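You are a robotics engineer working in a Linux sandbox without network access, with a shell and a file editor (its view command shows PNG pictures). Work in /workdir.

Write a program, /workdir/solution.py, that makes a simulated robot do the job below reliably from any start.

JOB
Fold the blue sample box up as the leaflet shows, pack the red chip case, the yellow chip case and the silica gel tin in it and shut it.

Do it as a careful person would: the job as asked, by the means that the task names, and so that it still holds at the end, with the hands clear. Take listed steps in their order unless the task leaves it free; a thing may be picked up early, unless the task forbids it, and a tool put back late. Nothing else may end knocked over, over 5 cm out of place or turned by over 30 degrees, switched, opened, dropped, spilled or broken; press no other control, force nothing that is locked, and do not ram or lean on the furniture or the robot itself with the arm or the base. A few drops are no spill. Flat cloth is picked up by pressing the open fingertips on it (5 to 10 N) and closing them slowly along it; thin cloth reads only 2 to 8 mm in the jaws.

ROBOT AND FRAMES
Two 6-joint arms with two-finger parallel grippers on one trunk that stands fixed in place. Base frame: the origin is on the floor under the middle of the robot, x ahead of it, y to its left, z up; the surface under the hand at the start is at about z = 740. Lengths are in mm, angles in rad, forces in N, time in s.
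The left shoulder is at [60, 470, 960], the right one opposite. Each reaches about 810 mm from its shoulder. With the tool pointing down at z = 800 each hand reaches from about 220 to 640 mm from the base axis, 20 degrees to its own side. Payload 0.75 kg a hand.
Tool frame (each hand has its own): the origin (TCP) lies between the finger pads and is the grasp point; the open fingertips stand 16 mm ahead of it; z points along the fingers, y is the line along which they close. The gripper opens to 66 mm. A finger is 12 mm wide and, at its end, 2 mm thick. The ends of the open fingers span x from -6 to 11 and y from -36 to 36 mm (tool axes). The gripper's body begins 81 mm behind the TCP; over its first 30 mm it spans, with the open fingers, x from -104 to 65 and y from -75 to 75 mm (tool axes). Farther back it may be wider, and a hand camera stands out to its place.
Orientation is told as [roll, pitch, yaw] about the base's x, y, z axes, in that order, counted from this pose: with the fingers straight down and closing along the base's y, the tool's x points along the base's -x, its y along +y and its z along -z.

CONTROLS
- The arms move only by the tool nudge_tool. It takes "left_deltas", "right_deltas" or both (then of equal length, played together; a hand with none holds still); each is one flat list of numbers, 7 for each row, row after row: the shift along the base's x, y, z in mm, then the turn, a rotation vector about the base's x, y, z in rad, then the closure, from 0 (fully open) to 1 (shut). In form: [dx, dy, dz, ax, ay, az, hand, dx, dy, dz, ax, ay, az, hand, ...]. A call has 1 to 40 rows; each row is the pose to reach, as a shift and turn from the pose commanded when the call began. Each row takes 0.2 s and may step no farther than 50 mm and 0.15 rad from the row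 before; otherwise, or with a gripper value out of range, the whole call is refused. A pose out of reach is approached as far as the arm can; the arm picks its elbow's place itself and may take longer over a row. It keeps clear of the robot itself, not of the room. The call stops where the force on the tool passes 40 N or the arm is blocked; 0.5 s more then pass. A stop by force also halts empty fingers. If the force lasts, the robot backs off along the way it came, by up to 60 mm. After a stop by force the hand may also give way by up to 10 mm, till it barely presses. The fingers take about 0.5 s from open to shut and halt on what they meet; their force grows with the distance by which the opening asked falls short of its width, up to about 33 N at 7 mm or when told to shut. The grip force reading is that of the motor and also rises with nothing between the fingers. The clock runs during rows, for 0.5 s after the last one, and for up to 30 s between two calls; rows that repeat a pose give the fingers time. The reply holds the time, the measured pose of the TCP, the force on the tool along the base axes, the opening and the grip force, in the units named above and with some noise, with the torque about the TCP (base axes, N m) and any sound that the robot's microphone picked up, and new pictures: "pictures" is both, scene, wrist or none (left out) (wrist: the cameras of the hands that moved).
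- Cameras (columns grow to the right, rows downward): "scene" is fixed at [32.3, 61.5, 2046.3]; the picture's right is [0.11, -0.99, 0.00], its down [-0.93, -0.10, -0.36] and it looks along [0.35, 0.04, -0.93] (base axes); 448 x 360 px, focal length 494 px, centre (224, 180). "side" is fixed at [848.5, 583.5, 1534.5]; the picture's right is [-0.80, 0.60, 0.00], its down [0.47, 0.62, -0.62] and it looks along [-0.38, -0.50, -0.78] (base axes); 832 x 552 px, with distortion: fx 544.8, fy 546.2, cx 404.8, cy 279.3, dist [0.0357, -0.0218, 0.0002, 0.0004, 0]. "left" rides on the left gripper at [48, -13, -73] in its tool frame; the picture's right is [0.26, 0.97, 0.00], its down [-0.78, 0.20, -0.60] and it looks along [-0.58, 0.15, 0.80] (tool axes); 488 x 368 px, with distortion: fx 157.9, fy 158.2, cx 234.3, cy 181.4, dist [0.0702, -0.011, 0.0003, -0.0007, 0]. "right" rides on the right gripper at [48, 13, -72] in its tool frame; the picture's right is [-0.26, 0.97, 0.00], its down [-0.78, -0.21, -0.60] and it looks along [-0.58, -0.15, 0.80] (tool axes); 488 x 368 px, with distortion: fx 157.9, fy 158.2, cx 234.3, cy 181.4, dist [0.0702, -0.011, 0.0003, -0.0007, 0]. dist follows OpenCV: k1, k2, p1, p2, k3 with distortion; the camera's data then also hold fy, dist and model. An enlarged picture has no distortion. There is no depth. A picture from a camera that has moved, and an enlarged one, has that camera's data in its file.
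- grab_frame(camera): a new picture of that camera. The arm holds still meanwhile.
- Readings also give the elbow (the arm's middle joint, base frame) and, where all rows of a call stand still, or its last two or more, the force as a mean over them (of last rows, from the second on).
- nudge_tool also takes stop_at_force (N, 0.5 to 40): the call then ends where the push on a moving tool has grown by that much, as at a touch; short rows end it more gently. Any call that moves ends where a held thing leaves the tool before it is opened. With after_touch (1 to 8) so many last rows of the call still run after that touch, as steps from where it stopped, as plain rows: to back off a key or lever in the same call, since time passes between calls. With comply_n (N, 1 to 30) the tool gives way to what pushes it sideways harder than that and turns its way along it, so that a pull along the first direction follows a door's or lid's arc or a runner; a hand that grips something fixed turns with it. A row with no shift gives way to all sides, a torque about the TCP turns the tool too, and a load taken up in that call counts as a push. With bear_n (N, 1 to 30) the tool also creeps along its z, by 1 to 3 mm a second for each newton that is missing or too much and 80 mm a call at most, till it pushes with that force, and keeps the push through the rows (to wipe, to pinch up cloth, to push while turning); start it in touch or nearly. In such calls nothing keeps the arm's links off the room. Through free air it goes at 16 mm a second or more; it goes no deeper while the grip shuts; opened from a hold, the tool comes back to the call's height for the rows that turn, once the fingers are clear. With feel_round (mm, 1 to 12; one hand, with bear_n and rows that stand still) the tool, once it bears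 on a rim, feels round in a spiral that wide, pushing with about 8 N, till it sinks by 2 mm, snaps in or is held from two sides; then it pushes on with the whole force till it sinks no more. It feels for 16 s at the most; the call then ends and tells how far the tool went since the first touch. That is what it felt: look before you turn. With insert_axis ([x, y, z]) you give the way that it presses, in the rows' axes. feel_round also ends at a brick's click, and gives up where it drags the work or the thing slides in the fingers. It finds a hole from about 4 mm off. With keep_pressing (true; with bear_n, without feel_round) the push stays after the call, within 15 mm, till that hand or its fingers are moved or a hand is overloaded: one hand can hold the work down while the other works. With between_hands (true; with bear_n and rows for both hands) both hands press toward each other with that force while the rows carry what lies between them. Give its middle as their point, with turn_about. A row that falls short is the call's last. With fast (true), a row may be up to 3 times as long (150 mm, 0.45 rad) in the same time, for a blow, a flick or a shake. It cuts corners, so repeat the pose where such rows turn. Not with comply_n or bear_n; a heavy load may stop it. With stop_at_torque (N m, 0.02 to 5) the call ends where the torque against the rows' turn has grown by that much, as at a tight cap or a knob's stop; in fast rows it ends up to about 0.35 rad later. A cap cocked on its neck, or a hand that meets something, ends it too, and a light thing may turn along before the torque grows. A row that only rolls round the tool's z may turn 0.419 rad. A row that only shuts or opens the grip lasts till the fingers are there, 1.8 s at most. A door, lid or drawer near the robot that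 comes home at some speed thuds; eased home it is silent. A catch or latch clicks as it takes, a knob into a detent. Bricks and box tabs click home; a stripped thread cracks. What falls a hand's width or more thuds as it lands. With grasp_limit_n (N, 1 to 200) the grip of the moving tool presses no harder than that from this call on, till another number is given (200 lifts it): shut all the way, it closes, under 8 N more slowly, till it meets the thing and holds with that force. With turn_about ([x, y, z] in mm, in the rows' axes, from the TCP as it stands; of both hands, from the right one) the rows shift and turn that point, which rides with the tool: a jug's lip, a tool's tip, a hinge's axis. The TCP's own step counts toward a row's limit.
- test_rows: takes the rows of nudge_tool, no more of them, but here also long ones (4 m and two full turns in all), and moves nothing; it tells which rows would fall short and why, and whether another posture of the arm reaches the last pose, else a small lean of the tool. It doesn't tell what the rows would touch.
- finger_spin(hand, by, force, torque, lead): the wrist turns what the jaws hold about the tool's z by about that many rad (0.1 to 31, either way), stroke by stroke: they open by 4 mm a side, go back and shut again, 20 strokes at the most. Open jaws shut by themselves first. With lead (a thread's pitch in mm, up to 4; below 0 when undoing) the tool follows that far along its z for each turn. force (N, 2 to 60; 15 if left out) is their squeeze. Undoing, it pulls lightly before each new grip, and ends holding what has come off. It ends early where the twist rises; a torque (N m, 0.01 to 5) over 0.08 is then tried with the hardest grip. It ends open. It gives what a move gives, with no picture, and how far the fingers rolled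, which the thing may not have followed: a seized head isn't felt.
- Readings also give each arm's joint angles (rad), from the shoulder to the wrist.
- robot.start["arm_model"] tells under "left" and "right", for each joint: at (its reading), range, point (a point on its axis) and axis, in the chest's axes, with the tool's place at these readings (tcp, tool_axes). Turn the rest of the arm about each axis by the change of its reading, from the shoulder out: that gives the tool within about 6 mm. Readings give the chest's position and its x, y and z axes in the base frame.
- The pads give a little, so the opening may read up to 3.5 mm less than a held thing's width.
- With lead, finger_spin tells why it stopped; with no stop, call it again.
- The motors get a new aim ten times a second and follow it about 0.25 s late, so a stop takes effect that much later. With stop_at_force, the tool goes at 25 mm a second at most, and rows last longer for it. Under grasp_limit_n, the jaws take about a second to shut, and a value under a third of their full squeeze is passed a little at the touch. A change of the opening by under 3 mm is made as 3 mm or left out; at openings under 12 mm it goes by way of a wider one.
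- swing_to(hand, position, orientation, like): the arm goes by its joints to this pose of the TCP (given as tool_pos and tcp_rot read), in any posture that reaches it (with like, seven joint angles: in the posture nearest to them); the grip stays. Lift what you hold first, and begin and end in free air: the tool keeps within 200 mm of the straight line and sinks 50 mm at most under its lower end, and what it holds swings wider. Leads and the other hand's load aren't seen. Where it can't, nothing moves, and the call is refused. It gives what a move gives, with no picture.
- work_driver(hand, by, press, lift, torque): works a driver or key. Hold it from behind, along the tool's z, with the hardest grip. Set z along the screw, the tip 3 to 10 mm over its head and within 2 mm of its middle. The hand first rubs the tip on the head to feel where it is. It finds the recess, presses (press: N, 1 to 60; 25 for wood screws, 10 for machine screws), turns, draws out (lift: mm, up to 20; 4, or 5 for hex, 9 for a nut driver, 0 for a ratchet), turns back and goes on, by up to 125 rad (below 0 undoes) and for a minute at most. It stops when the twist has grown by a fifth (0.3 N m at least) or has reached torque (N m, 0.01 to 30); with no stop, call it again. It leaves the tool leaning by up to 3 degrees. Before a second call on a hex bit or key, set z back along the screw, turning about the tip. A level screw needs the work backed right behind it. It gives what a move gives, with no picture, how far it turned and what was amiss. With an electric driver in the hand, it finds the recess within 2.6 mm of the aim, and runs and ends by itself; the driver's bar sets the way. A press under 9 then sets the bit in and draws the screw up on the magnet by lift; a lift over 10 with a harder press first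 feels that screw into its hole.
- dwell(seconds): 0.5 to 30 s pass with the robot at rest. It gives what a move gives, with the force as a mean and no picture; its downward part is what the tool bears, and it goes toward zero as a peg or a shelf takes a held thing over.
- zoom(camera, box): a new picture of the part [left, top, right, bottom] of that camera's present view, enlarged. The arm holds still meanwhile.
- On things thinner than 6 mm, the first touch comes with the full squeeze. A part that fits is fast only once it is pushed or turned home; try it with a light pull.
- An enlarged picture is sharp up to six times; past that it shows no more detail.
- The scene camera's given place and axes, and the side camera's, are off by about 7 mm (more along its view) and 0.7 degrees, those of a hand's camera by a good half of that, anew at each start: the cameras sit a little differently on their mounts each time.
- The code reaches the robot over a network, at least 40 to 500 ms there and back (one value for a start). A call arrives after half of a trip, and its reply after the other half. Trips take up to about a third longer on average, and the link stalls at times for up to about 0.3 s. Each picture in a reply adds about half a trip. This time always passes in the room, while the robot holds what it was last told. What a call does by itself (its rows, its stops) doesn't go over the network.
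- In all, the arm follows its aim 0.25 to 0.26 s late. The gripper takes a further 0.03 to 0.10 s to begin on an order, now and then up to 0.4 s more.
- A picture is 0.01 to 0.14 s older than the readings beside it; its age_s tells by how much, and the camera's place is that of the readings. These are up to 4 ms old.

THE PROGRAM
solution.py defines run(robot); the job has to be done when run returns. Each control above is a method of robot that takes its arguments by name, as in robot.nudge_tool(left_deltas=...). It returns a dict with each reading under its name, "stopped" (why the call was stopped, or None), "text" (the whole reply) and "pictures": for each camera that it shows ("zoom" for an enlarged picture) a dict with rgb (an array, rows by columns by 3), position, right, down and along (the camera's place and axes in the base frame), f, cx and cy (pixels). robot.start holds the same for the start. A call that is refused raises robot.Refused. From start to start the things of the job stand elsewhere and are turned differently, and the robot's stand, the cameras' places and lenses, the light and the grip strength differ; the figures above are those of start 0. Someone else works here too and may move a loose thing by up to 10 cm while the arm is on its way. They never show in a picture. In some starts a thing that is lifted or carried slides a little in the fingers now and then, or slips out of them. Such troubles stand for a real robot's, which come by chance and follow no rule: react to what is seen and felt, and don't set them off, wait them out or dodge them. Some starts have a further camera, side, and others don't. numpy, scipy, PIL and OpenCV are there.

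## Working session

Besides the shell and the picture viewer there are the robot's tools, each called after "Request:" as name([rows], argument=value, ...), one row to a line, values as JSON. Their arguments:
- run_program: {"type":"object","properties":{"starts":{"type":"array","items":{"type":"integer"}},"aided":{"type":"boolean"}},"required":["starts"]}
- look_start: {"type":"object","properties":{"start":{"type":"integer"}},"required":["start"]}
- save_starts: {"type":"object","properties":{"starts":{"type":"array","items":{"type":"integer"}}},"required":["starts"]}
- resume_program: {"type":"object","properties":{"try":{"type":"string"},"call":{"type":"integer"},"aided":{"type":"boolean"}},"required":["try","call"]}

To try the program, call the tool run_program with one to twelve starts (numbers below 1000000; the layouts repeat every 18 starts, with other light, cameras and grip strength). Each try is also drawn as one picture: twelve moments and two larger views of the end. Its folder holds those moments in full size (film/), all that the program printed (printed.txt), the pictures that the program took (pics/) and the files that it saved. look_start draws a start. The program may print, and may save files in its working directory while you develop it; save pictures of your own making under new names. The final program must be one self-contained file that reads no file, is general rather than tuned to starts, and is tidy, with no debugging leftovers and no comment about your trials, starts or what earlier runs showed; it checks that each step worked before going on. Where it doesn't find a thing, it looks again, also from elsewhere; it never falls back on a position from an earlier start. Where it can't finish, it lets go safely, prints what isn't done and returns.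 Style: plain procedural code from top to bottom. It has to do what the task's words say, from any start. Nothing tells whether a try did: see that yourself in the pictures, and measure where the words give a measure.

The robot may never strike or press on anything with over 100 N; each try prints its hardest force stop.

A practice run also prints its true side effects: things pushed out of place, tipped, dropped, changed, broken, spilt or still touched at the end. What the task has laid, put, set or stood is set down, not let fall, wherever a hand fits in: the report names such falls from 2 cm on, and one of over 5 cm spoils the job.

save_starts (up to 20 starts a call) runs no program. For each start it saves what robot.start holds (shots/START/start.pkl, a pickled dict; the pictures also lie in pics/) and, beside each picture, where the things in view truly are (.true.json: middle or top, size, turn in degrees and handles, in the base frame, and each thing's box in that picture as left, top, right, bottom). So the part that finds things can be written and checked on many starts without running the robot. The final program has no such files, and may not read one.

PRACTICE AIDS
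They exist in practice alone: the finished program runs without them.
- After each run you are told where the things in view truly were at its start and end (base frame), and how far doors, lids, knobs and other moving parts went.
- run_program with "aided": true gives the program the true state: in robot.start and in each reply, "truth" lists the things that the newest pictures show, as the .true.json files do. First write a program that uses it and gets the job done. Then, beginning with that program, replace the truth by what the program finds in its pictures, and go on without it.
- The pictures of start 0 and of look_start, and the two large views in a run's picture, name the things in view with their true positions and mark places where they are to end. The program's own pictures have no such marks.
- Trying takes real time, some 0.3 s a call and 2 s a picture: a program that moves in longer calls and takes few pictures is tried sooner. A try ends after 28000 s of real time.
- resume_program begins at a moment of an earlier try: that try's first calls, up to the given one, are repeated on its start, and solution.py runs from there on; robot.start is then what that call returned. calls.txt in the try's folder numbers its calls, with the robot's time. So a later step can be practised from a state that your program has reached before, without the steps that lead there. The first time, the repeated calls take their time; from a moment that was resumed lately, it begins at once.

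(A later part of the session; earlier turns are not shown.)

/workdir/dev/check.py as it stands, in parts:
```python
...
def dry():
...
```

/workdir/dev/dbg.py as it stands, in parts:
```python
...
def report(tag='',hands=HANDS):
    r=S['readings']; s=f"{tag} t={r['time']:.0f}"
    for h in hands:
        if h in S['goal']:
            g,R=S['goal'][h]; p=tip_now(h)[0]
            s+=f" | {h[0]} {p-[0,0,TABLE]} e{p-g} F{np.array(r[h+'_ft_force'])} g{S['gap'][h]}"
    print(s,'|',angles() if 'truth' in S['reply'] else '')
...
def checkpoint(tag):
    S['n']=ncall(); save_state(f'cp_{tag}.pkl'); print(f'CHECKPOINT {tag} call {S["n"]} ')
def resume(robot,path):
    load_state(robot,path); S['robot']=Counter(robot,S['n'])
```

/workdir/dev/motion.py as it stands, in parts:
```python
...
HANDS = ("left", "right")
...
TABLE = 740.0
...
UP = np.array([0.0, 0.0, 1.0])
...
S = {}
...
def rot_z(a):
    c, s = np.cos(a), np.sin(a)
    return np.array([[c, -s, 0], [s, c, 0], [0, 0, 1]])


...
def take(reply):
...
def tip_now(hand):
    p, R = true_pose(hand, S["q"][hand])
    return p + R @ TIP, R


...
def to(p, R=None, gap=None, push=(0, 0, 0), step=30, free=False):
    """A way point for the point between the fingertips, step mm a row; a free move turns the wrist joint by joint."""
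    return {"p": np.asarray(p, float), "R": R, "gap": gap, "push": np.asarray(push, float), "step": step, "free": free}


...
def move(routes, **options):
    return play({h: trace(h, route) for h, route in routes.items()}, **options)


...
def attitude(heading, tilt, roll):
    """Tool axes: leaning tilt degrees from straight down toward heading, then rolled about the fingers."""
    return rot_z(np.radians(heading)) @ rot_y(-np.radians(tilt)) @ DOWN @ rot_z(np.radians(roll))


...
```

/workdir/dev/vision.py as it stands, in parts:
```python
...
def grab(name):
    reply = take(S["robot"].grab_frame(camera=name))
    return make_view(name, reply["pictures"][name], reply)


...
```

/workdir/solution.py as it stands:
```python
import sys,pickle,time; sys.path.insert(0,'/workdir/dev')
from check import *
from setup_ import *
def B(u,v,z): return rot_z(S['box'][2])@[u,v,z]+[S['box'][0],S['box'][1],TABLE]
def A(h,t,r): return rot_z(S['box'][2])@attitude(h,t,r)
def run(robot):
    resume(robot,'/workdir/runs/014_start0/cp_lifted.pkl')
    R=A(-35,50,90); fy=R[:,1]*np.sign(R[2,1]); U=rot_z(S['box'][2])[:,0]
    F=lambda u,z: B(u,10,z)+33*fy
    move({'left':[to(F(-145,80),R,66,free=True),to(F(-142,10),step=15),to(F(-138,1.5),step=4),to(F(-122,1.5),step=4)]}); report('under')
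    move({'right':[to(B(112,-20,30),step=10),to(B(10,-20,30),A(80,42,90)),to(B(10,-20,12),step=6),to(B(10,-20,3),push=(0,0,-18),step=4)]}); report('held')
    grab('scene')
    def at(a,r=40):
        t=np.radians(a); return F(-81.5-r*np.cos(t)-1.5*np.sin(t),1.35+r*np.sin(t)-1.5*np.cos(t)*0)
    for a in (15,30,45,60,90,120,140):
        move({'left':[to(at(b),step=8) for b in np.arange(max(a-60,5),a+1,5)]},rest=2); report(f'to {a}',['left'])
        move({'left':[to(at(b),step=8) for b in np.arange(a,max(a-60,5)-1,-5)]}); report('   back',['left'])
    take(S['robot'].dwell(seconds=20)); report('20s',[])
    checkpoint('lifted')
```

Request:
resume_program(try="014_start0", call=28, aided=true)

```text
start 0: the program ran to its end; ended at 204 s after 18 calls; force stops 0; side effects: flat box is still touched; picture: runs/015_start0/film.png
truly, at the start (base frame, mm): blue sample box middle [434.0, 20.0, 741.0], turned -3.0 degrees; red chip case middle [616.0, -199.0, 749.0], turned -67.0 degrees; blue sample box inside top [434.0, 22.0, 743.0], turned -3.0 degrees; yellow chip case middle [430.0, -234.0, 749.0], turned 151.0 degrees; silica gel tin middle [633.0, 447.0, 748.0], turned -105.0 degrees; blue sample box left front ear middle [322.0, -87.0, 741.0], turned to -0.0 degrees (shut 90.0, open 0.0); blue sample box left lid wing middle [347.0, 247.0, 741.0], turned to 0.0 degrees (shut 90.0, open 0.0); blue sample box wall top middle [428.0, -121.0, 741.0], turned to -0.0 degrees (shut 90.0, open 0.0); blue sample box inner wall middle [426.0, -149.0, 741.0], turned to -0.0 degrees (shut 90.0, open 0.0); blue sample box front wall middle [429.0, -92.0, 741.0], turned to -0.0 degrees (shut 90.0, open 0.0); blue sample box left back ear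 middle [332.0, 137.0, 741.0], turned to 0.0 degrees (shut 90.0, open 0.0); blue sample box lid middle [443.0, 239.0, 741.0], turned to 0.0 degrees (shut 90.0, open 0.0); blue sample box back wall middle [439.0, 132.0, 741.0], turned to -0.0 degrees (shut 90.0, open 0.0); blue sample box left side middle [327.0, 25.0, 741.0], turned to -0.0 degrees (shut 90.0, open 0.0); blue sample box lid flap middle [448.0, 342.0, 741.0], turned to 0.0 degrees (shut 90.0, open 0.0); blue sample box right lid wing middle [540.0, 238.0, 741.0], turned to 0.0 degrees (shut 90.0, open 0.0)
truly, at the end (base frame, mm): blue sample box middle [429.0, 21.0, 741.0], turned -3.0 degrees; red chip case middle [616.0, -199.0, 749.0], turned -67.0 degrees; blue sample box inside top [429.0, 23.0, 743.0], turned -3.0 degrees; yellow chip case middle [430.0, -234.0, 749.0], turned 151.0 degrees; silica gel tin middle [633.0, 447.0, 748.0], turned -105.0 degrees; blue sample box front wall middle [424.0, -91.0, 742.0], turned to 0.4 degrees (shut 90.0, open 0.0); blue sample box right side middle [536.0, 16.0, 744.0], turned to 4.9 degrees (shut 90.0, open 0.0); blue sample box wall top middle [422.0, -120.0, 742.0], turned to -0.1 degrees (shut 90.0, open 0.0); blue sample box right front ear middle [530.0, -96.0, 744.0], turned to 0.1 degrees (shut 90.0, open 0.0); blue sample box left side middle [322.0, 26.0, 742.0], turned to 0.5 degrees (shut 90.0, open 0.0); blue sample box inner wall middle [421.0, -148.0, 742.0], turned to -0.0 degrees (shut 90.0, open 0.0); blue sample box left front ear middle [317.0, -86.0, 742.0], turned to 0.0 degrees (shut 90.0, open 0.0); blue sample box back wall middle [434.0, 133.0, 742.0], turned to 0.0 degrees (shut 90.0, open 0.0); blue sample box left back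 ear middle [327.0, 138.0, 742.0], turned to 0.1 degrees (shut 90.0, open 0.0); blue sample box right back ear middle [541.0, 128.0, 744.0], turned to 0.0 degrees (shut 90.0, open 0.0); blue sample box lid middle [439.0, 240.0, 742.0], turned to 0.0 degrees (shut 90.0, open 0.0)
truly, parts that move: blue sample box left front ear turns from 90 (shut) to 0 (open) degrees: -0 at the start, -0.1 to -0 on the way, 0 at the end; blue sample box left lid wing turns from 90 (shut) to 0 (open) degrees: 0 at the start, 0 to 0 on the way, -0 at the end; blue sample box wall top turns from 90 (shut) to 0 (open) degrees: -0 at the start, -0.1 to -0 on the way, -0.1 at the end; blue sample box inner wall turns from 90 (shut) to 0 (open) degrees: -0 at the start, -0 to -0 on the way, -0 at the end; blue sample box front wall turns from 90 (shut) to 0 (open) degrees: -0 at the start, -0 to 0.6 on the way, 0.4 at the end; blue sample box left back ear turns from 90 (shut) to 0 (open) degrees: 0 at the start, -0.1 to 0.1 on the way, 0.1 at the end; blue sample box lid turns from 90 (shut) to 0 (open) degrees: 0 at the start, 0 to 0 on the way, 0 at the end; blue sample box back wall turns from 90 (shut) to 0 (open) degrees: -0 at the start, -0 to 5.1 on the way, 0 at the end
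)}
under t=109 | l [305.2  25.6  73.5] e[-23.3   1.2  46.7] F[-1.7  2.8  2.1] g65.9 | r [543.4  -2.1   2.6] e[-0.9 -0.1 -0.4] F[ 2.5 -1.8 16.1] g0.0 | [435.0, 22.0, 744.0]-2.0 t2 lside=1 rside=2
   CLOSE {'l-stand': (0, 'rail', 0)}
held t=116 | l [306.   24.7  74. ] e[-22.5   0.2  47.3] F[-0.4  2.3  1.8] g65.9 | r [440.8   2.1   2.8] e[-1.5  0.  -0.2] F[-1.  -2.3 15.9] g0.0 | [429.0, 21.0, 741.0]-3.0 t0 lside=1 rside=5
   CLOSE {'l-stand': (0, 'rail', 0)}
to 15 t=120 | l [308.2  25.9  80.4] e[-21.8   1.4  43.4] F[-0.5  1.   0.3] g65.9 | [429.0, 21.0, 741.0]-3.0 t0 lside=1 rside=5
   CLOSE {'l-stand': (0, 'd405', 7)}
   back t=123 | l [307.1  26.   74.6] e[-21.9   1.6  44.5] F[-1.2 -0.3 -0.3] g65.9 | [429.0, 21.0, 741.0]-3.0 t0 lside=1 rside=5
   CLOSE {'l-stand': (0, 'd405', 6)}
to 30 t=127 | l [311.5  25.   89.1] e[-22.1   0.8  42.5] F[ 0.5 -2.7 -2.7] g65.9 | [429.0, 21.0, 741.0]-3.0 t0 lside=1 rside=5
   CLOSE {'l-stand': (0, 'd405', 10)}
   back t=131 | l [307.5  26.8  74.2] e[-21.6   2.4  44. ] F[-0.8  1.6 -0.4] g65.9 | [429.0, 21.0, 741.0]-3.0 t0 rside=5
   CLOSE {'l-stand': (0, 'd405', 6)}
to 45 t=136 | l [316.4  24.7  96.9] e[-23.3   0.6  42. ] F[ 0.2  0.2 -1.9] g65.9 | [429.0, 21.0, 741.0]-3.0 t0 rside=5
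   CLOSE {'l-stand': (1, 'd405', 13)}
   back t=140 | l [307.   28.1  73.1] e[-22.1   3.7  42.9] F[-0.1  3.  -0.2] g65.9 | [429.0, 21.0, 741.0]-3.0 t0 rside=5
   CLOSE {'l-stand': (3, 'd405', 6)}
to 60 t=146 | l [325.5  24.3 104. ] e[-22.2   0.6  42.7] F[ 0.1 -1.3 -1.4] g65.9 | [429.0, 21.0, 741.0]-3.0 t0 rside=5
   CLOSE {'l-stand': (4, 'd405', 17)}
   back t=151 | l [306.8  24.   74.9] e[-22.2  -0.4  44.8] F[-0.6 -0.4 -0.3] g65.9 | [429.0, 21.0, 741.0]-3.0 t0 rside=5
to 90 t=156 | l [344.   23.5 110.3] e[-23.4   0.6  43.6] F[-0.8  1.5  0. ] g65.9 | [429.0, 21.0, 741.0]-3.0 t0 rside=5
   back t=162 | l [311.2  24.5  91.9] e[-22.4   0.3  45.3] F[0.4 0.4 0. ] g65.9 | [429.0, 21.0, 741.0]-3.0 t0 rside=5
to 120 t=167 | l [363.3  22.8 104.4] e[-24.3   0.7  43.1] F[-0.7  1.4 -0.3] g65.9 | [429.0, 21.0, 741.0]-3.0 t0 rside=5
   back t=172 | l [325.6  24.6 104.7] e[-22.1   0.9  43.4] F[-1.2  0.1  0. ] g65.9 | [429.0, 21.0, 741.0]-3.0 t0 rside=5
to 140 t=178 | l [375.4  22.1  96.1] e[-23.3   0.5  43.7] F[-0.4  1.9 -0.5] g65.9 | [429.0, 21.0, 741.0]-3.0 t0 rside=5
   back t=183 | l [338.1  21.9 111.3] e[-22.4  -1.3  45.3] F[ 0.7 -1.8 -1.1] g65.9 | [429.0, 21.0, 741.0]-3.0 t0 rside=5
20s t=204 | [429.0, 21.0, 741.0]-3.0 t0 rside=5
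CHECKPOINT lifted call 46
```

```bash
cd /workdir; head -5 runs/015_start0/printed.txt; tail -22 runs/015_start0/calls.txt | cut -c1-300 | head -8
```

```text
   CLOSE {'l-stand': (0, 'rail', 13)}
under t=109 | l [305.2  25.6  73.5] e[-23.3   1.2  46.7] F[-1.7  2.8  2.1] g65.9 | r [543.4  -2.1   2.6] e[-0.9 -0.1 -0.4] F[ 2.5 -1.8 16.1] g0.0 | [435.0, 22.0, 744.0]-2.0 t2 lside=1 rside=2
   CLOSE {'l-stand': (0, 'rail', 0)}
held t=116 | l [306.   24.7  74. ] e[-22.5   0.2  47.3] F[-0.4  2.3  1.8] g65.9 | r [440.8   2.1   2.8] e[-1.5  0.  -0.2] F[-1.  -2.3 15.9] g0.0 | [429.0, 21.0, 741.0]-3.0 t0 lside=1 rside=5
   CLOSE {'l-stand': (0, 'rail', 0)}
25 77.1 s grab_frame
26 80.8 s nudge_tool
27 84.4 s dwell
28 105.0 s dwell
29 108.9 s nudge_tool
30 115.8 s nudge_tool
31 116.0 s grab_frame
32 119.8 s nudge_tool
```

```bash
cd /workdir; cat > tools/dry.py <<'EOF'
"""dry run of solution.py: arms go exactly where told"""
import sys,pickle; sys.path.insert(0,'/workdir/dev'); sys.path.insert(0,'/workdir')
import check,dbg,motion,vision
from motion import *
check.dry()
class Rb:
    start={}; Refused=Exception; n=0
    def __getattr__(s,k): return lambda **a: {}
dbg.take=lambda r:r
import solution
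def rep(tag='',hands=HANDS):
    print(tag,*[f"{h[0]} q{np.degrees(S['q'][h]).round()}" for h in hands],'rows',S.get('rows'))
for m in list(sys.modules.values()):
    if getattr(m,'__file__',None) and m.__file__.startswith('/workdir'):
        m.report=rep; m.grab=lambda n:None; m.checkpoint=lambda t:None; m.take=lambda r:r; m.settle=lambda *a,**k:None; m.DRY=True
solution.run(Rb())
EOF
sed -i 's/R=A(-35,50,90)/R=A(-35,38,-90)/' solution.py; python3 tools/dry.py
```

```text
   CLOSE {'l-stand': (10, 'rail', 25)}
under l q[ 65.  34. 109. 100. -20.  18.] r q[33. 68. 45. 46. 49. 15.] rows 38
held l q[ 65.  34. 109. 100. -20.  18.] r q[43. 49. 85. 69. 24.  0.] rows 66
to 15 l q[ 65.  33. 109. 102. -20.  15.] rows 74
   back l q[ 65.  34. 109. 101. -20.  17.] rows 82
to 30 l q[ 65.  31. 109. 106. -20.  11.] rows 93
   back l q[ 65.  34. 109. 101. -20.  17.] rows 104
to 45 l q[ 64.  31. 109. 110. -20.   7.] rows 118
   back l q[ 65.  34. 109. 101. -20.  17.] rows 132
to 60 l q[ 63.  30. 108. 114. -20.   1.] rows 149
   back l q[ 65.  34. 109. 101. -20.  17.] rows 166
to 90 l q[ 61.  31. 105. 121. -20.  -8.] rows 186
   back l q[ 65.  31. 109. 110. -21.   7.] rows 204
to 120 l q[ 59.  33. 102. 126. -19. -15.] rows 224
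   back l q[ 63.  30. 107. 120. -21.  -4.] rows 242
to 140 l q[ 57.  35. 100. 128. -18. -18.] rows 261
   back l q[ 62.  30. 105. 126. -21. -12.] rows 279
20s rows 279
```

Request:
resume_program(try="014_start0", call=28, aided=true)

```text
start 0: the program ran to its end; ended at 196 s after 19 calls; force stops 0; side effects: flat box is still touched; picture: runs/016_start0/film.png
truly, at the start (base frame, mm): blue sample box middle [434.0, 20.0, 741.0], turned -3.0 degrees; red chip case middle [616.0, -199.0, 749.0], turned -67.0 degrees; blue sample box inside top [434.0, 22.0, 743.0], turned -3.0 degrees; yellow chip case middle [430.0, -234.0, 749.0], turned 151.0 degrees; silica gel tin middle [633.0, 447.0, 748.0], turned -105.0 degrees; blue sample box left front ear middle [322.0, -87.0, 741.0], turned to -0.0 degrees (shut 90.0, open 0.0); blue sample box left lid wing middle [347.0, 247.0, 741.0], turned to 0.0 degrees (shut 90.0, open 0.0); blue sample box wall top middle [428.0, -121.0, 741.0], turned to -0.0 degrees (shut 90.0, open 0.0); blue sample box inner wall middle [426.0, -149.0, 741.0], turned to -0.0 degrees (shut 90.0, open 0.0); blue sample box front wall middle [429.0, -92.0, 741.0], turned to -0.0 degrees (shut 90.0, open 0.0); blue sample box left back ear middle [332.0, 137.0, 741.0], turned to 0.0 degrees (shut 90.0, open 0.0); blue sample box lid middle [443.0, 239.0, 741.0], turned to 0.0 degrees (shut 90.0, open 0.0); blue sample box back wall middle [439.0, 132.0, 741.0], turned to -0.0 degrees (shut 90.0, open 0.0); blue sample box left side middle [327.0, 25.0, 741.0], turned to -0.0 degrees (shut 90.0, open 0.0); blue sample box lid flap middle [448.0, 342.0, 741.0], turned to 0.0 degrees (shut 90.0, open 0.0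); blue sample box right lid wing middle [540.0, 238.0, 741.0], turned to 0.0 degrees (shut 90.0, open 0.0)
truly, at the end (base frame, mm): blue sample box middle [444.0, 22.0, 741.0], turned -2.0 degrees; red chip case middle [616.0, -199.0, 749.0], turned -67.0 degrees; blue sample box inside top [444.0, 24.0, 743.0], turned -2.0 degrees; yellow chip case middle [430.0, -234.0, 749.0], turned 151.0 degrees; silica gel tin middle [633.0, 447.0, 748.0], turned -105.0 degrees; blue sample box left side middle [337.0, 26.0, 741.0], turned to 0.0 degrees (shut 90.0, open 0.0); blue sample box front wall middle [440.0, -90.0, 742.0], turned to 0.4 degrees (shut 90.0, open 0.0); blue sample box wall top middle [439.0, -119.0, 742.0], turned to -0.1 degrees (shut 90.0, open 0.0); blue sample box right side middle [551.0, 18.0, 744.0], turned to 4.9 degrees (shut 90.0, open 0.0); blue sample box left front ear middle [333.0, -86.0, 742.0], turned to 0.0 degrees (shut 90.0, open 0.0); blue sample box right front ear middle [547.0, -94.0, 744.0], turned to 0.1 degrees (shut 90.0, open 0.0); blue sample box left back ear middle [342.0, 138.0, 742.0], turned to 0.0 degrees (shut 90.0, open 0.0); blue sample box inner wall middle [438.0, -147.0, 742.0], turned to -0.0 degrees (shut 90.0, open 0.0); blue sample box back wall middle [448.0, 134.0, 742.0], turned to 0.0 degrees (shut 90.0, open 0.0); blue sample box right back ear middle [555.0, 130.0, 744.0], turned to 0.0 degrees (shut 90.0, open 0.0); blue sample box left lid wing middle [356.0, 248.0, 742.0], turned to -0.0 degrees (shut 90.0, open 0.0)
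truly, parts that move: blue sample box left front ear turns from 90 (shut) to 0 (open) degrees: -0 at the start, -0.1 to -0 on the way, 0 at the end; blue sample box left lid wing turns from 90 (shut) to 0 (open) degrees: 0 at the start, 0 to 0 on the way, -0 at the end; blue sample box wall top turns from 90 (shut) to 0 (open) degrees: -0 at the start, -0.1 to -0 on the way, -0.1 at the end; blue sample box inner wall turns from 90 (shut) to 0 (open) degrees: -0 at the start, -0 to -0 on the way, -0 at the end; blue sample box front wall turns from 90 (shut) to 0 (open) degrees: -0 at the start, -0 to 0.4 on the way, 0.4 at the end; blue sample box left back ear turns from 90 (shut) to 0 (open) degrees: 0 at the start, -0.1 to 0 on the way, 0 at the end; blue sample box lid turns from 90 (shut) to 0 (open) degrees: 0 at the start, 0 to 0 on the way, 0 at the end; blue sample box back wall turns from 90 (shut) to 0 (open) degrees: -0 at the start, -0 to 0.1 on the way, 0 at the end
   CLOSE {'l-stand': (10, 'rail', 25)}
under t=116 | l [325.7  21.   21.9] e[-6.6 -0.5  0.1] F[-4.6  2.9  0.7] g65.9 | r [543.7  -2.5   2.5] e[-0.5 -0.5 -0.5] F[ 3.7 -1.9 16.2] g0.0 | [435.0, 21.0, 745.0]-2.0 t2 lside=1 rside=2
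held t=123 | l [330.4  22.3  22.9] e[-2.   0.8  1.1] F[-0.5  1.  -1.4] g65.9 | r [440.5   1.7   2.7] e[-1.9 -0.4 -0.3] F[-3.2 -3.8 16.3] g0.0 | [444.0, 22.0, 741.0]-2.0 t0 lside=4 rside=5
to 15 t=126 | l [332.9  22.2  31.1] e[-0.9  0.7 -0.9] F[ 0.5 -0.5 -1.1] g65.9 | [444.0, 22.0, 741.0]-2.0 t0 lside=1 rside=5
   back t=128 | l [332.6  22.2  24.8] e[-0.2  0.7 -0.4] F[-0.8  1.6 -0.8] g65.9 | [444.0, 22.0, 741.0]-2.0 t0 lside=1 rside=5
to 30 t=131 | l [336.8  22.   39.8] e[-0.6  0.6 -1.8] F[ 0.5 -3.3 -0.4] g65.9 | [444.0, 22.0, 741.0]-2.0 t0 lside=1 rside=5
   back t=134 | l [332.3  22.2  25.7] e[-0.6  0.7  0.5] F[-1.1  0.7 -0.1] g65.9 | [444.0, 22.0, 741.0]-2.0 t0 lside=1 rside=5
to 45 t=137 | l [342.3  21.1  49.4] e[-1.2  0.  -0.5] F[ 0.6 -2.1 -1.2] g65.9 | [444.0, 22.0, 741.0]-2.0 t0 lside=1 rside=5
   back t=141 | l [333.4  24.4  24.4] e[ 0.6  2.9 -0.8] F[-0.7  2.5 -0.1] g65.9 | [444.0, 22.0, 741.0]-2.0 t0 rside=5
to 60 t=145 | l [350.1  21.1  54.8] e[-1.4  0.3 -1.5] F[ 1.2 -0.8 -1.3] g65.9 | [444.0, 22.0, 741.0]-2.0 t0 rside=5
   back t=149 | l [333.7  22.   25.3] e[0.8 0.5 0.1] F[ 0.8 -0.2 -0.5] g65.9 | [444.0, 22.0, 741.0]-2.0 t0 rside=5
to 90 t=154 | l [372.1  19.2  64. ] e[ 0.8 -0.8  2.3] F[ 0.5 -1.8 -0.7] g65.9 | [444.0, 22.0, 741.0]-2.0 t0 rside=5
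   back t=158 | l [338.2  22.2  42.6] e[0.8 0.8 0.9] F[-0.4 -0.5 -0.3] g65.9 | [444.0, 22.0, 741.0]-2.0 t0 rside=5
to 120 t=163 | l [390.8  19.5  55.7] e[-0.7  0.3 -0.6] F[ 0.5 -0.8 -1. ] g65.9 | [444.0, 22.0, 741.0]-2.0 t0 rside=5
   back t=167 | l [351.8  21.   56.9] e[0.2 0.3 0.6] F[ 0.1  0.6 -0.6] g65.9 | [444.0, 22.0, 741.0]-2.0 t0 rside=5
to 140 t=171 | l [400.8  19.9  46.7] e[-1.7  1.1 -0.6] F[-0.9  1.9 -0.5] g65.9 | [444.0, 22.0, 741.0]-2.0 t0 rside=5
   back t=176 | l [363.3  20.3  59.1] e[-1.1 -0.  -2. ] F[ 1.3 -2.  -1.2] g65.9 | [444.0, 22.0, 741.0]-2.0 t0 rside=5
20s t=196 | [444.0, 22.0, 741.0]-2.0 t0 rside=5
CHECKPOINT lifted call 47
```

```bash
cd /workdir; cat > solution.py <<'EOF'
import sys,pickle,time; sys.path.insert(0,'/workdir/dev')
from check import *
from setup_ import *
def B(u,v,z): return rot_z(S['box'][2])@[u,v,z]+[S['box'][0],S['box'][1],TABLE]
def A(h,t,r): return rot_z(S['box'][2])@attitude(h,t,r)
def run(robot):
    resume(robot,'/workdir/runs/008_start0/cp_cal.pkl')
    R=A(0,12,90); fy=R[:,1]*np.sign(R[2,1]); U=rot_z(S['box'][2])[:,0]
    F=lambda u,z: B(u,-20,z)+33*fy
    move({'right':[to(B(112,-20,80),A(90,42,90),0,free=True),to(B(112,-20,12),step=15),to(B(112,-20,3),push=(0,0,-18),step=4)],
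          'left':[to(F(-142,120),R,66,free=True),to(F(-142,10),step=15),to(F(-140,-1),push=(0,0,-5),step=3)]}); report()
    def arc(a,r=210):
        t=np.radians(a); return to(F(81.5-r*np.cos(t),r*np.sin(t)),push=5*(U*np.cos(t)-UP*np.sin(t))+1*(U*np.sin(t)+UP*np.cos(t)),step=20)
    move({'left':[to(F(-130,0),push=6*U-3*UP,step=2)],'right':[to(B(112,-20,3),push=-4*U-18*UP,step=2)]}); report('press')
    move({'left':[arc(a) for a in (1,3,6,10,15,20,25,30,35,40)]},rest=0); report('40')
    move({'left':[arc(a) for a in (35,30,25,20,15,10)]+[to(F(-140,30))]},rest=0); report('down')
    grab('scene');checkpoint('lifted')
    move({'right':[to(B(112,-20,60),step=10)]}); report('let go')
    take(S['robot'].dwell(seconds=20)); report('20s',[])
    checkpoint('c1')
EOF
python3 tools/dry.py
```

```text
 l q[ 65.  46.  77. -10.  49. -17.] r q[33. 67. 45. 47. 49. 15.] rows 35
press l q[ 64.  47.  76. -10.  50. -19.] r q[33. 67. 45. 47. 49. 15.] rows 46
40 l q[ 59.  41.  58.  -7.  71. -28.] r q[33. 67. 45. 47. 49. 15.] rows 62
down l q[ 65.  43.  77. -10.  52. -18.] r q[33. 67. 45. 47. 49. 15.] rows 76
let go l q[ 65.  43.  77. -10.  52. -18.] r q[33. 61. 47. 44. 52. 19.] rows 89
20s rows 89
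```

Request:
resume_program(try="008_start0", call=15, aided=true)

```text
start 0: the program ran to its end; ended at 92 s after 7 calls; force stops 0; side effects: none; picture: runs/017_start0/film.png
truly, at the start (base frame, mm): blue sample box middle [434.0, 20.0, 741.0], turned -3.0 degrees; red chip case middle [616.0, -199.0, 749.0], turned -67.0 degrees; blue sample box inside top [434.0, 22.0, 743.0], turned -3.0 degrees; yellow chip case middle [430.0, -234.0, 749.0], turned 151.0 degrees; silica gel tin middle [633.0, 447.0, 748.0], turned -105.0 degrees; blue sample box left front ear middle [322.0, -87.0, 741.0], turned to -0.0 degrees (shut 90.0, open 0.0); blue sample box left lid wing middle [347.0, 247.0, 741.0], turned to 0.0 degrees (shut 90.0, open 0.0); blue sample box wall top middle [428.0, -121.0, 741.0], turned to -0.0 degrees (shut 90.0, open 0.0); blue sample box inner wall middle [426.0, -149.0, 741.0], turned to -0.0 degrees (shut 90.0, open 0.0); blue sample box front wall middle [429.0, -92.0, 741.0], turned to -0.0 degrees (shut 90.0, open 0.0); blue sample box left back ear middle [332.0, 137.0, 741.0], turned to 0.0 degrees (shut 90.0, open 0.0); blue sample box lid middle [443.0, 239.0, 741.0], turned to 0.0 degrees (shut 90.0, open 0.0); blue sample box back wall middle [439.0, 132.0, 741.0], turned to -0.0 degrees (shut 90.0, open 0.0); blue sample box left side middle [327.0, 25.0, 741.0], turned to -0.0 degrees (shut 90.0, open 0.0); blue sample box lid flap middle [448.0, 342.0, 741.0], turned to 0.0 degrees (shut 90.0, open 0.0); blue sample box right lid wing middle [540.0, 238.0, 741.0], turned to 0.0 degrees (shut 90.0, open 0.0)
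truly, at the end (base frame, mm): blue sample box middle [424.0, 20.0, 742.0], turned -3.0 degrees; red chip case middle [616.0, -199.0, 749.0], turned -67.0 degrees; blue sample box inside top [424.0, 22.0, 743.0], turned -3.0 degrees; yellow chip case middle [430.0, -234.0, 749.0], turned 151.0 degrees; silica gel tin middle [633.0, 447.0, 748.0], turned -105.0 degrees; blue sample box left side middle [317.0, 26.0, 742.0], turned to 0.4 degrees (shut 90.0, open 0.0); blue sample box right side middle [531.0, 14.0, 742.0], turned to 0.0 degrees (shut 90.0, open 0.0); blue sample box left front ear middle [312.0, -87.0, 742.0], turned to 0.6 degrees (shut 90.0, open 0.0); blue sample box right front ear middle [525.0, -98.0, 742.0], turned to 0.1 degrees (shut 90.0, open 0.0); blue sample box left back ear middle [323.0, 137.0, 742.0], turned to 0.8 degrees (shut 90.0, open 0.0); blue sample box front wall middle [418.0, -92.0, 742.0], turned to 0.2 degrees (shut 90.0, open 0.0); blue sample box right back ear middle [537.0, 126.0, 742.0], turned to 0.0 degrees (shut 90.0, open 0.0); blue sample box wall top middle [417.0, -121.0, 742.0], turned to -0.0 degrees (shut 90.0, open 0.0); blue sample box back wall middle [430.0, 132.0, 741.0], turned to -0.0 degrees (shut 90.0, open 0.0); blue sample box inner wall middle [415.0, -149.0, 742.0], turned to -0.0 degrees (shut 90.0, open 0.0); blue sample box left lid wing middle [339.0, 247.0, 742.0], turned to -0.0 degrees (shut 90.0, open 0.0)
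truly, parts that move: blue sample box left front ear turns from 90 (shut) to 0 (open) degrees: -0 at the start, -0 to 0.6 on the way, 0.6 at the end; blue sample box left lid wing turns from 90 (shut) to 0 (open) degrees: 0 at the start, 0 to 0 on the way, -0 at the end; blue sample box wall top turns from 90 (shut) to 0 (open) degrees: -0 at the start, -0 to -0 on the way, -0 at the end; blue sample box inner wall turns from 90 (shut) to 0 (open) degrees: -0 at the start, -0 to -0 on the way, -0 at the end; blue sample box front wall turns from 90 (shut) to 0 (open) degrees: -0 at the start, -0 to 0.2 on the way, 0.2 at the end; blue sample box left back ear turns from 90 (shut) to 0 (open) degrees: 0 at the start, 0 to 0.9 on the way, 0.8 at the end; blue sample box lid turns from 90 (shut) to 0 (open) degrees: 0 at the start, 0 to 0 on the way, 0 at the end; blue sample box back wall turns from 90 (shut) to 0 (open) degrees: -0 at the start, -0 to -0 on the way, -0 at the end
 t=58 | l [323.4   7.7   6.8] e[-1.3  0.9  1. ] F[-2.3  4.2  4.6] g65.9 | r [544.1  -2.6   2.3] e[-0.2 -0.6 -0.7] F[-2.8 -3.3 17.9] g0.0 | [435.0, 21.0, 742.0]-2.0 t0 
press t=60 | l [336.6   9.3   6.8] e[ 1.9  2.9 -0.1] F[-5.9  4.5  0.8] g65.9 | r [544.1  -2.3   2.5] e[-0.2 -0.3 -0.5] F[ 1.8 -1.3 14.9] g0.0 | [435.0, 21.0, 742.0]-2.0 t0 
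40 t=64 | l [397.1  15.6 140.9] e[11.8 11.2 -1. ] F[-2.8  4.  -0.4] g65.9 | r [543.8  -2.8   2.8] e[-0.4 -0.8 -0.2] F[ 2.4 -1.  15.7] g0.0 | [435.0, 20.0, 742.0]-2.0 t0 lbear=1 lfear=1 rlwing=1
down t=68 | l [323.2   5.5  35.7] e[-1.5 -1.3 -1.2] F[-0.2 -2.1 -0.6] g65.9 | r [543.9  -2.7   2.6] e[-0.3 -0.7 -0.4] F[ 3.3 -0.3 14.9] g0.0 | [434.0, 20.0, 742.0]-2.0 t0 lbear=1 lfear=1
CHECKPOINT lifted call 20 
let go t=71 | l [323.1   5.8  35.6] e[-1.6 -1.  -1.2] F[ 0.4 -2.2 -0.9] g65.9 | r [543.4  -2.1  56.2] e[-0.8 -0.1 -3.8] F[-3.5 -2.6 -1.3] g0.0 | [424.0, 20.0, 742.0]-3.0 t0 lbear=1 lfear=1
20s t=92 | [424.0, 20.0, 742.0]-3.0 t0 lbear=1 lfear=1
CHECKPOINT c1 call 22
```

```bash
cd /workdir
cat > solution.py <<'EOF'
import sys,pickle,time; sys.path.insert(0,'/workdir/dev')
from check import *
from setup_ import *
def B(u,v,z): return rot_z(S['box'][2])@[u,v,z]+[S['box'][0],S['box'][1],TABLE]
def A(h,t,r): return rot_z(S['box'][2])@attitude(h,t,r)
def run(robot):
    resume(robot,'/workdir/runs/008_start0/cp_cal.pkl')
    V=rot_z(S['box'][2])[:,1]
    move({'left':[to(B(0,0,80),A(-90,35,0),30,free=True),to(B(0,0,12),step=15),to(B(0,0,5),push=(0,0,-22),step=4)]}); report('',['left'])
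    for tilt in (60,):
        R=A(90,tilt,90); fy=R[:,1]*np.sign(R[2,1])
        F=lambda v,z: B(0,v,z)+33*fy
        def where():
            p=tip_now('right')[0]-33*fy; return rot_z(-S['box'][2])@(p-B(0,0,0))
        move({'right':[to(F(-202,100),R,66,free=True),to(F(-202,12),step=15),to(F(-200,1),push=(0,0,-8),step=3)]}); report('down',['right']); print(where())
        for f in (6,10,14,18):
            move({'right':[to(F(-190,1),push=f*V-8*UP,step=2)]}); report(f'push {f}',['right']); print(where())
            if f in (6,18): S['robot'].zoom(camera='right',box=[130,90,340,230]); grab('scene')
        move({'right':[to(F(-180,1),push=10*V-4*UP,step=2)]}); report(f'in',['right']); print(where())
        move({'right':[to(F(-175,15),push=3*V,step=2)]}); report(f'up',['right']); print(where())
    checkpoint('c1')
EOF
python3 tools/dry.py
```

```text
 l q[ 41.  48.  82.  52.  34. -86.] rows 34
down r q[ 18.  41. 112.  94.  54. -55.] rows 59
[   0. -200.    1.]
push 6 r q[ 19.  42. 111.  95.  53. -54.] rows 69
[  -0. -190.    1.]
push 10 r q[ 19.  42. 111.  95.  53. -54.] rows 76
[  -0. -190.    1.]
push 14 r q[ 19.  42. 111.  95.  53. -54.] rows 83
[  -0. -190.    1.]
push 18 r q[ 19.  42. 111.  95.  53. -54.] rows 90
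[  -0. -190.    1.]
in r q[ 21.  42. 110.  96.  53. -54.] rows 100
[  -0. -180.    1.]
up r q[ 22.  40. 110.  95.  52. -51.] rows 113
[  -0. -175.   15.]
```

Request:
resume_program(try="008_start0", call=15, aided=true)

```text
start 0: the program ran to its end; ended at 82 s after 12 calls; force stops 1, the hardest at 40 N; side effects: flat box is still touched; pb case yellow is still touched; picture: runs/018_start0/film.png
truly, at the start (base frame, mm): blue sample box middle [434.0, 20.0, 741.0], turned -3.0 degrees; red chip case middle [616.0, -199.0, 749.0], turned -67.0 degrees; blue sample box inside top [434.0, 22.0, 743.0], turned -3.0 degrees; yellow chip case middle [430.0, -234.0, 749.0], turned 151.0 degrees; silica gel tin middle [633.0, 447.0, 748.0], turned -105.0 degrees; blue sample box left front ear middle [322.0, -87.0, 741.0], turned to -0.0 degrees (shut 90.0, open 0.0); blue sample box left lid wing middle [347.0, 247.0, 741.0], turned to 0.0 degrees (shut 90.0, open 0.0); blue sample box wall top middle [428.0, -121.0, 741.0], turned to -0.0 degrees (shut 90.0, open 0.0); blue sample box inner wall middle [426.0, -149.0, 741.0], turned to -0.0 degrees (shut 90.0, open 0.0); blue sample box front wall middle [429.0, -92.0, 741.0], turned to -0.0 degrees (shut 90.0, open 0.0); blue sample box left back ear middle [332.0, 137.0, 741.0], turned to 0.0 degrees (shut 90.0, open 0.0); blue sample box lid middle [443.0, 239.0, 741.0], turned to 0.0 degrees (shut 90.0, open 0.0); blue sample box back wall middle [439.0, 132.0, 741.0], turned to -0.0 degrees (shut 90.0, open 0.0); blue sample box left side middle [327.0, 25.0, 741.0], turned to -0.0 degrees (shut 90.0, open 0.0); blue sample box lid flap middle [448.0, 342.0, 741.0], turned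 to 0.0 degrees (shut 90.0, open 0.0); blue sample box right lid wing middle [540.0, 238.0, 741.0], turned to 0.0 degrees (shut 90.0, open 0.0)
truly, at the end (base frame, mm): blue sample box middle [437.0, 25.0, 742.0], turned -3.0 degrees; red chip case middle [616.0, -199.0, 749.0], turned -67.0 degrees; blue sample box inside top [437.0, 26.0, 743.0], turned -3.0 degrees; yellow chip case middle [434.0, -204.0, 749.0], turned 140.0 degrees; silica gel tin middle [633.0, 447.0, 748.0], turned -105.0 degrees; blue sample box inner wall middle [430.0, -145.0, 742.0], turned to 0.1 degrees (shut 90.0, open 0.0); blue sample box wall top middle [431.0, -116.0, 742.0], turned to 0.1 degrees (shut 90.0, open 0.0); blue sample box front wall middle [432.0, -87.0, 741.0], turned to -0.0 degrees (shut 90.0, open 0.0); blue sample box left side middle [330.0, 29.0, 742.0], turned to 0.0 degrees (shut 90.0, open 0.0); blue sample box back wall middle [442.0, 137.0, 741.0], turned to 0.0 degrees (shut 90.0, open 0.0); blue sample box right side middle [544.0, 20.0, 742.0], turned to 0.0 degrees (shut 90.0, open 0.0); blue sample box left front ear middle [325.0, -83.0, 742.0], turned to 0.0 degrees (shut 90.0, open 0.0); blue sample box right front ear middle [539.0, -92.0, 742.0], turned to 0.0 degrees (shut 90.0, open 0.0); blue sample box left back ear middle [335.0, 141.0, 742.0], turned to 0.0 degrees (shut 90.0, open 0.0); blue sample box right back ear middle [549.0, 132.0, 742.0], turned to 0.0 degrees (shut 90.0, open 0.0); blue sample box lid middle [447.0, 244.0, 741.0], turned to -0.0 degrees (shut 90.0, open 0.0)
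truly, parts that move: blue sample box left front ear turns from 90 (shut) to 0 (open) degrees: -0 at the start, -0 to -0 on the way, 0 at the end; blue sample box left lid wing turns from 90 (shut) to 0 (open) degrees: 0 at the start, 0 to 0 on the way, 0 at the end; blue sample box wall top turns from 90 (shut) to 0 (open) degrees: -0 at the start, -0 to 0.1 on the way, 0.1 at the end; blue sample box inner wall turns from 90 (shut) to 0 (open) degrees: -0 at the start, -0 to 0.1 on the way, 0.1 at the end; blue sample box front wall turns from 90 (shut) to 0 (open) degrees: -0 at the start, -0 to 0.1 on the way, -0 at the end; blue sample box left back ear turns from 90 (shut) to 0 (open) degrees: 0 at the start, 0 to 0 on the way, 0 at the end; blue sample box lid turns from 90 (shut) to 0 (open) degrees: 0 at the start, 0 to 0 on the way, -0 at the end; blue sample box back wall turns from 90 (shut) to 0 (open) degrees: -0 at the start, -0 to -0 on the way, 0 at the end
 t=57 | l [431.7  23.2   5.3] e[-1.4  0.7  0.2] F[-1.1  2.5 23. ] g28.9 | [434.0, 20.0, 741.0]-3.0 t0 
down t=63 | r [ 432.3 -160.    43.7] e[ 6.5  0.9 14.2] F[-4.2 -2.4 23. ] g63.2 | [434.0, 20.0, 741.0]-3.0 t0 
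[   6.4 -198.8   15.2]
push 6 t=66 | r [ 434.2 -147.8   45.1] e[ 7.9  3.1 15.5] F[-0.3 -6.  18.9] g63.7 | [434.0, 20.0, 741.0]-3.0 t0 
[   7.8 -186.6   16.5]
push 10 t=69 | r [ 431.1 -141.5   46.4] e[ 4.9  9.4 16.8] F[ 3.1 -3.3 17.8] g63.7 | [434.0, 20.0, 741.0]-3.0 t0 
[   4.5 -180.4   17.8]
   CLOSE {'r-table': (2, 'rail', 9)}
push 14 t=72 | r [ 429.6 -140.2   47.8] e[ 3.4 10.7 18.2] F[ 1.2 -7.8 22. ] g63.5 | [434.0, 20.0, 741.0]-3.0 t0 
[   2.9 -179.2   19.2]
   CLOSE {'r-table': (-2, 'rail', 10)}
push 18 t=76 | r [ 420.3 -130.2   49.9] e[-5.9 20.7 20.3] F[-1.7 -9.  24.6] g62.9 | [434.0, 20.0, 741.0]-3.0 t0 
[  -6.7 -169.5   21.3]
   CLOSE {'r-table': (-6, 'rail', 11)}
STOPPED stopped in row 14 (right hand): the force on the tool passed its limit at 40 N (the readings are from after the stop); the commanded pose is now the measured one
in t=80 | r [ 424.4 -130.7   52.9] e[-2.2 10.2 23.4] F[-2.2 -2.3  7.6] g64.3 | [435.0, 21.0, 741.0]-2.0 t0 
[  -2.6 -169.9   24.4]
   CLOSE {'r-table': (5, 'rail', 5)}
up t=82 | r [ 424.6 -127.8   54.8] e[-2.2  8.1 11.2] F[-1.3 -1.5  4.5] g65.3 | [437.0, 25.0, 742.0]-3.0 t0 
[  -2.6 -167.    26.2]
CHECKPOINT c1 call 27
```

```bash
cd /workdir; cat > solution.py <<'EOF'
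import sys,pickle,time; sys.path.insert(0,'/workdir/dev')
from check import *
from setup_ import *
def B(u,v,z): return rot_z(S['box'][2])@[u,v,z]+[S['box'][0],S['box'][1],TABLE]
def A(h,t,r): return rot_z(S['box'][2])@attitude(h,t,r)
def run(robot):
    resume(robot,'/workdir/runs/008_start0/cp_cal.pkl')
    V=-rot_z(S['box'][2])[:,1]
    move({'right':[to(B(0,20,80),A(90,40,0),30,free=True),to(B(0,20,12),step=15),to(B(0,20,5),push=(0,0,-22),step=4)]}); report('',['right'])
    for tilt in (58,):
        R=A(-90,tilt,-90); fy=R[:,1]*np.sign(R[2,1])
        F=lambda v,z: B(0,v,z)+33*fy
        def where():
            p=tip_now('left')[0]-33*fy; return rot_z(-S['box'][2])@(p-B(0,0,0))
        move({'left':[to(F(352,100),R,66,free=True),to(F(352,12),step=15),to(F(350,1),push=(0,0,-8),step=3)]}); report('down',['left']); print(where())
        for f in (6,9,12):
            move({'left':[to(F(340,1),push=f*V-8*UP,step=2)]}); report(f'push {f}',['left']); print(where())
            if f in (6,12): S['robot'].zoom(camera='left',box=[130,90,340,230]); grab('scene')
        move({'left':[to(F(332,1),push=8*V-4*UP,step=2)]}); report(f'in',['left']); print(where())
        move({'left':[to(F(328,15),push=3*V,step=2)]}); report(f'up',['left']); print(where())
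    checkpoint('c1')
EOF
python3 tools/dry.py | grep -v '^\['
```

```text
 r q[ 45.  54.  71.  52.  33. -77.] rows 36
down l q[-11.  42. 107.  66.  66. -56.] rows 60
push 6 l q[ -9.  42. 108.  67.  66. -56.] rows 70
push 9 l q[ -9.  42. 108.  67.  66. -56.] rows 77
push 12 l q[ -9.  42. 108.  67.  66. -56.] rows 84
in l q[ -8.  42. 108.  68.  65. -56.] rows 93
up l q[ -8.  39. 109.  68.  65. -54.] rows 106
```

Request:
resume_program(try="008_start0", call=15, aided=true)

```text
start 0: the program ran to its end; ended at 76 s after 11 calls; force stops 0; side effects: flat box is still touched; flat box flap is still touched; picture: runs/019_start0/film.png
truly, at the start (base frame, mm): blue sample box middle [434.0, 20.0, 741.0], turned -3.0 degrees; red chip case middle [616.0, -199.0, 749.0], turned -67.0 degrees; blue sample box inside top [434.0, 22.0, 743.0], turned -3.0 degrees; yellow chip case middle [430.0, -234.0, 749.0], turned 151.0 degrees; silica gel tin middle [633.0, 447.0, 748.0], turned -105.0 degrees; blue sample box left front ear middle [322.0, -87.0, 741.0], turned to -0.0 degrees (shut 90.0, open 0.0); blue sample box left lid wing middle [347.0, 247.0, 741.0], turned to 0.0 degrees (shut 90.0, open 0.0); blue sample box wall top middle [428.0, -121.0, 741.0], turned to -0.0 degrees (shut 90.0, open 0.0); blue sample box inner wall middle [426.0, -149.0, 741.0], turned to -0.0 degrees (shut 90.0, open 0.0); blue sample box front wall middle [429.0, -92.0, 741.0], turned to -0.0 degrees (shut 90.0, open 0.0); blue sample box left back ear middle [332.0, 137.0, 741.0], turned to 0.0 degrees (shut 90.0, open 0.0); blue sample box lid middle [443.0, 239.0, 741.0], turned to 0.0 degrees (shut 90.0, open 0.0); blue sample box back wall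 middle [439.0, 132.0, 741.0], turned to -0.0 degrees (shut 90.0, open 0.0); blue sample box left side middle [327.0, 25.0, 741.0], turned to -0.0 degrees (shut 90.0, open 0.0); blue sample box lid flap middle [448.0, 342.0, 741.0], turned to 0.0 degrees (shut 90.0, open 0.0); blue sample box right lid wing middle [540.0, 238.0, 741.0], turned to 0.0 degrees (shut 90.0, open 0.0)
truly, at the end (base frame, mm): blue sample box middle [435.0, 21.0, 741.0], turned -3.0 degrees; red chip case middle [616.0, -199.0, 749.0], turned -67.0 degrees; blue sample box inside top [435.0, 22.0, 743.0], turned -3.0 degrees; yellow chip case middle [430.0, -234.0, 749.0], turned 151.0 degrees; silica gel tin middle [633.0, 447.0, 748.0], turned -105.0 degrees; blue sample box lid flap middle [450.0, 342.0, 752.0], turned to 1.6 degrees (shut 90.0, open 0.0); blue sample box back wall middle [440.0, 133.0, 742.0], turned to 0.3 degrees (shut 90.0, open 0.0); blue sample box left side middle [328.0, 26.0, 742.0], turned to 0.0 degrees (shut 90.0, open 0.0); blue sample box right side middle [542.0, 16.0, 742.0], turned to 0.0 degrees (shut 90.0, open 0.0); blue sample box front wall middle [430.0, -92.0, 742.0], turned to 0.0 degrees (shut 90.0, open 0.0); blue sample box lid middle [445.0, 240.0, 746.0], turned to 2.6 degrees (shut 90.0, open 0.0); blue sample box left back ear middle [333.0, 137.0, 742.0], turned to 0.0 degrees (shut 90.0, open 0.0); blue sample box right back ear middle [547.0, 127.0, 742.0], turned to 0.0 degrees (shut 90.0, open 0.0); blue sample box wall top middle [429.0, -120.0, 742.0], turned to -0.0 degrees (shut 90.0, open 0.0); blue sample box right lid wing middle [542.0, 239.0, 746.0], turned to 0.0 degrees (shut 90.0, open 0.0); blue sample box left lid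 wing middle [348.0, 247.0, 746.0], turned to 0.0 degrees (shut 90.0, open 0.0)
truly, parts that move: blue sample box left front ear turns from 90 (shut) to 0 (open) degrees: -0 at the start, -0 to -0 on the way, 0 at the end; blue sample box left lid wing turns from 90 (shut) to 0 (open) degrees: 0 at the start, 0 to 0 on the way, 0 at the end; blue sample box wall top turns from 90 (shut) to 0 (open) degrees: -0 at the start, -0 to -0 on the way, -0 at the end; blue sample box inner wall turns from 90 (shut) to 0 (open) degrees: -0 at the start, -0 to -0 on the way, -0 at the end; blue sample box front wall turns from 90 (shut) to 0 (open) degrees: -0 at the start, -0 to -0 on the way, 0 at the end; blue sample box left back ear turns from 90 (shut) to 0 (open) degrees: 0 at the start, 0 to 0 on the way, 0 at the end; blue sample box lid turns from 90 (shut) to 0 (open) degrees: 0 at the start, 0 to 2.6 on the way, 2.6 at the end; blue sample box back wall turns from 90 (shut) to 0 (open) degrees: -0 at the start, -0 to 0.3 on the way, 0.3 at the end
 t=58 | r [431.8  43.3   5.6] e[-2.1  0.8  0.6] F[-4.3 -4.9 23. ] g29.7 | [435.0, 21.0, 741.0]-2.0 t0 
down t=63 | l [443.1 356.7  27.9] e[-3.3  2.  -1.1] F[-3.1  2.4 10.6] g64.8 | [435.0, 21.0, 741.0]-2.0 t0 
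[ -3.4 351.9  -0.1]
push 6 t=66 | l [446.1 347.7  28.6] e[ 0.1  3.  -0.4] F[1.2 7.8 4.1] g65.9 | [435.0, 21.0, 741.0]-2.0 t0 
[ -0.1 343.    0.6]
push 9 t=68 | l [445.3 347.4  28.5] e[-0.7  2.6 -0.5] F[-0.9  8.5  7.2] g65.9 | [435.0, 21.0, 741.0]-3.0 t0 
[ -0.8 342.6   0.5]
push 12 t=69 | l [446.4 346.6  28.3] e[ 0.4  1.8 -0.7] F[ 1.9 11.9  6.1] g65.9 | [435.0, 21.0, 741.0]-2.0 t0 
[  0.3 341.9   0.3]
in t=72 | l [447.3 346.2  28.1] e[ 1.5  9.5 -0.8] F[ 1.  10.3  1.8] g65.9 | [435.0, 21.0, 741.0]-2.0 t0 
[  1.2 341.5   0.2]
up t=76 | l [446.9 345.5  40.8] e[ 1.3 12.8 -2.2] F[-0.4 11.2 -1.4] g65.9 | [435.0, 21.0, 741.0]-3.0 t0 lid=3 lflap=2
[  0.8 340.9  12.8]
CHECKPOINT c1 call 26
```

```bash
cd /workdir; cat > solution.py <<'EOF'
import sys,pickle,time; sys.path.insert(0,'/workdir/dev')
from check import *
from setup_ import *
def B(u,v,z): return rot_z(S['box'][2])@[u,v,z]+[S['box'][0],S['box'][1],TABLE]
def A(h,t,r): return rot_z(S['box'][2])@attitude(h,t,r)
def where(h): return rot_z(-S['box'][2])@(tip_now(h)[0]-B(0,0,0))
def run(robot):
    resume(robot,'/workdir/runs/008_start0/cp_cal.pkl')
    U,V=rot_z(S['box'][2]).T[:2]
    move({'left':[to(B(0,90,80),A(-90,35,0),30,free=True),to(B(0,90,12),step=15),to(B(0,90,5),push=(0,0,-20),step=4)],
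          'right':[to(B(0,-66,80),A(90,30,0),66,free=True),to(B(0,-66,12),step=15),to(B(0,-66,5),push=(0,0,-10),step=4)]}); report(''); print(where('right'))
    for v in (-70,-73,-76,-79,-82):
        move({'right':[to(B(0,v,5),push=-5*V-10*UP,step=1)]}); report(f'v {v}',['right']); print(where('right'))
    S['robot'].zoom(camera='right',box=[130,90,340,230]); grab('scene')
    move({'right':[to(B(0,-75,5),push=-20*UP,step=1)],'left':[to(B(0,90,40),step=10),to(B(-108,118,30),A(-90,15,0),66),to(B(-108,118,10),step=5),to(B(-108,118,4),push=-8*UP,step=2)]}); report(''); print(where('left'))
    for g in (62,58,54,50,46,42):
        move({'left':[to(B(-108,118,4),gap=g,push=-8*UP,step=1)]},rest=3); report(f'g {g}',['left']); print(where('left'),S['readings']['left_grip_force'])
    S['robot'].zoom(camera='left',box=[130,90,340,230]); grab('scene')
    checkpoint('c0')
    move({'right':[to(B(0,-75,50),step=10)]})
    move({'left':[to(B(-108,118,40),step=5)]}); report('lifted')
    checkpoint('c1')
EOF
python3 tools/dry.py | grep -v '^\[' | grep -i 'close\|reach'
```

```text
Traceback (most recent call last):
  File "/workdir/tools/dry.py", line 16, in <module>
    solution.run(Rb())
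    ~~~~~~~~~~~~^^^^^^
  File "/workdir/solution.py", line 17, in run
    move({'left':[to(B(-108,118,4),gap=g,push=-8*UP,step=1)]},rest=3); report(f'g {g}',['left']); print(where('left'),S['readings']['left_grip_force'])
                                                                                                                      ~^^^^^^^^^^^^
KeyError: 'readings'
```

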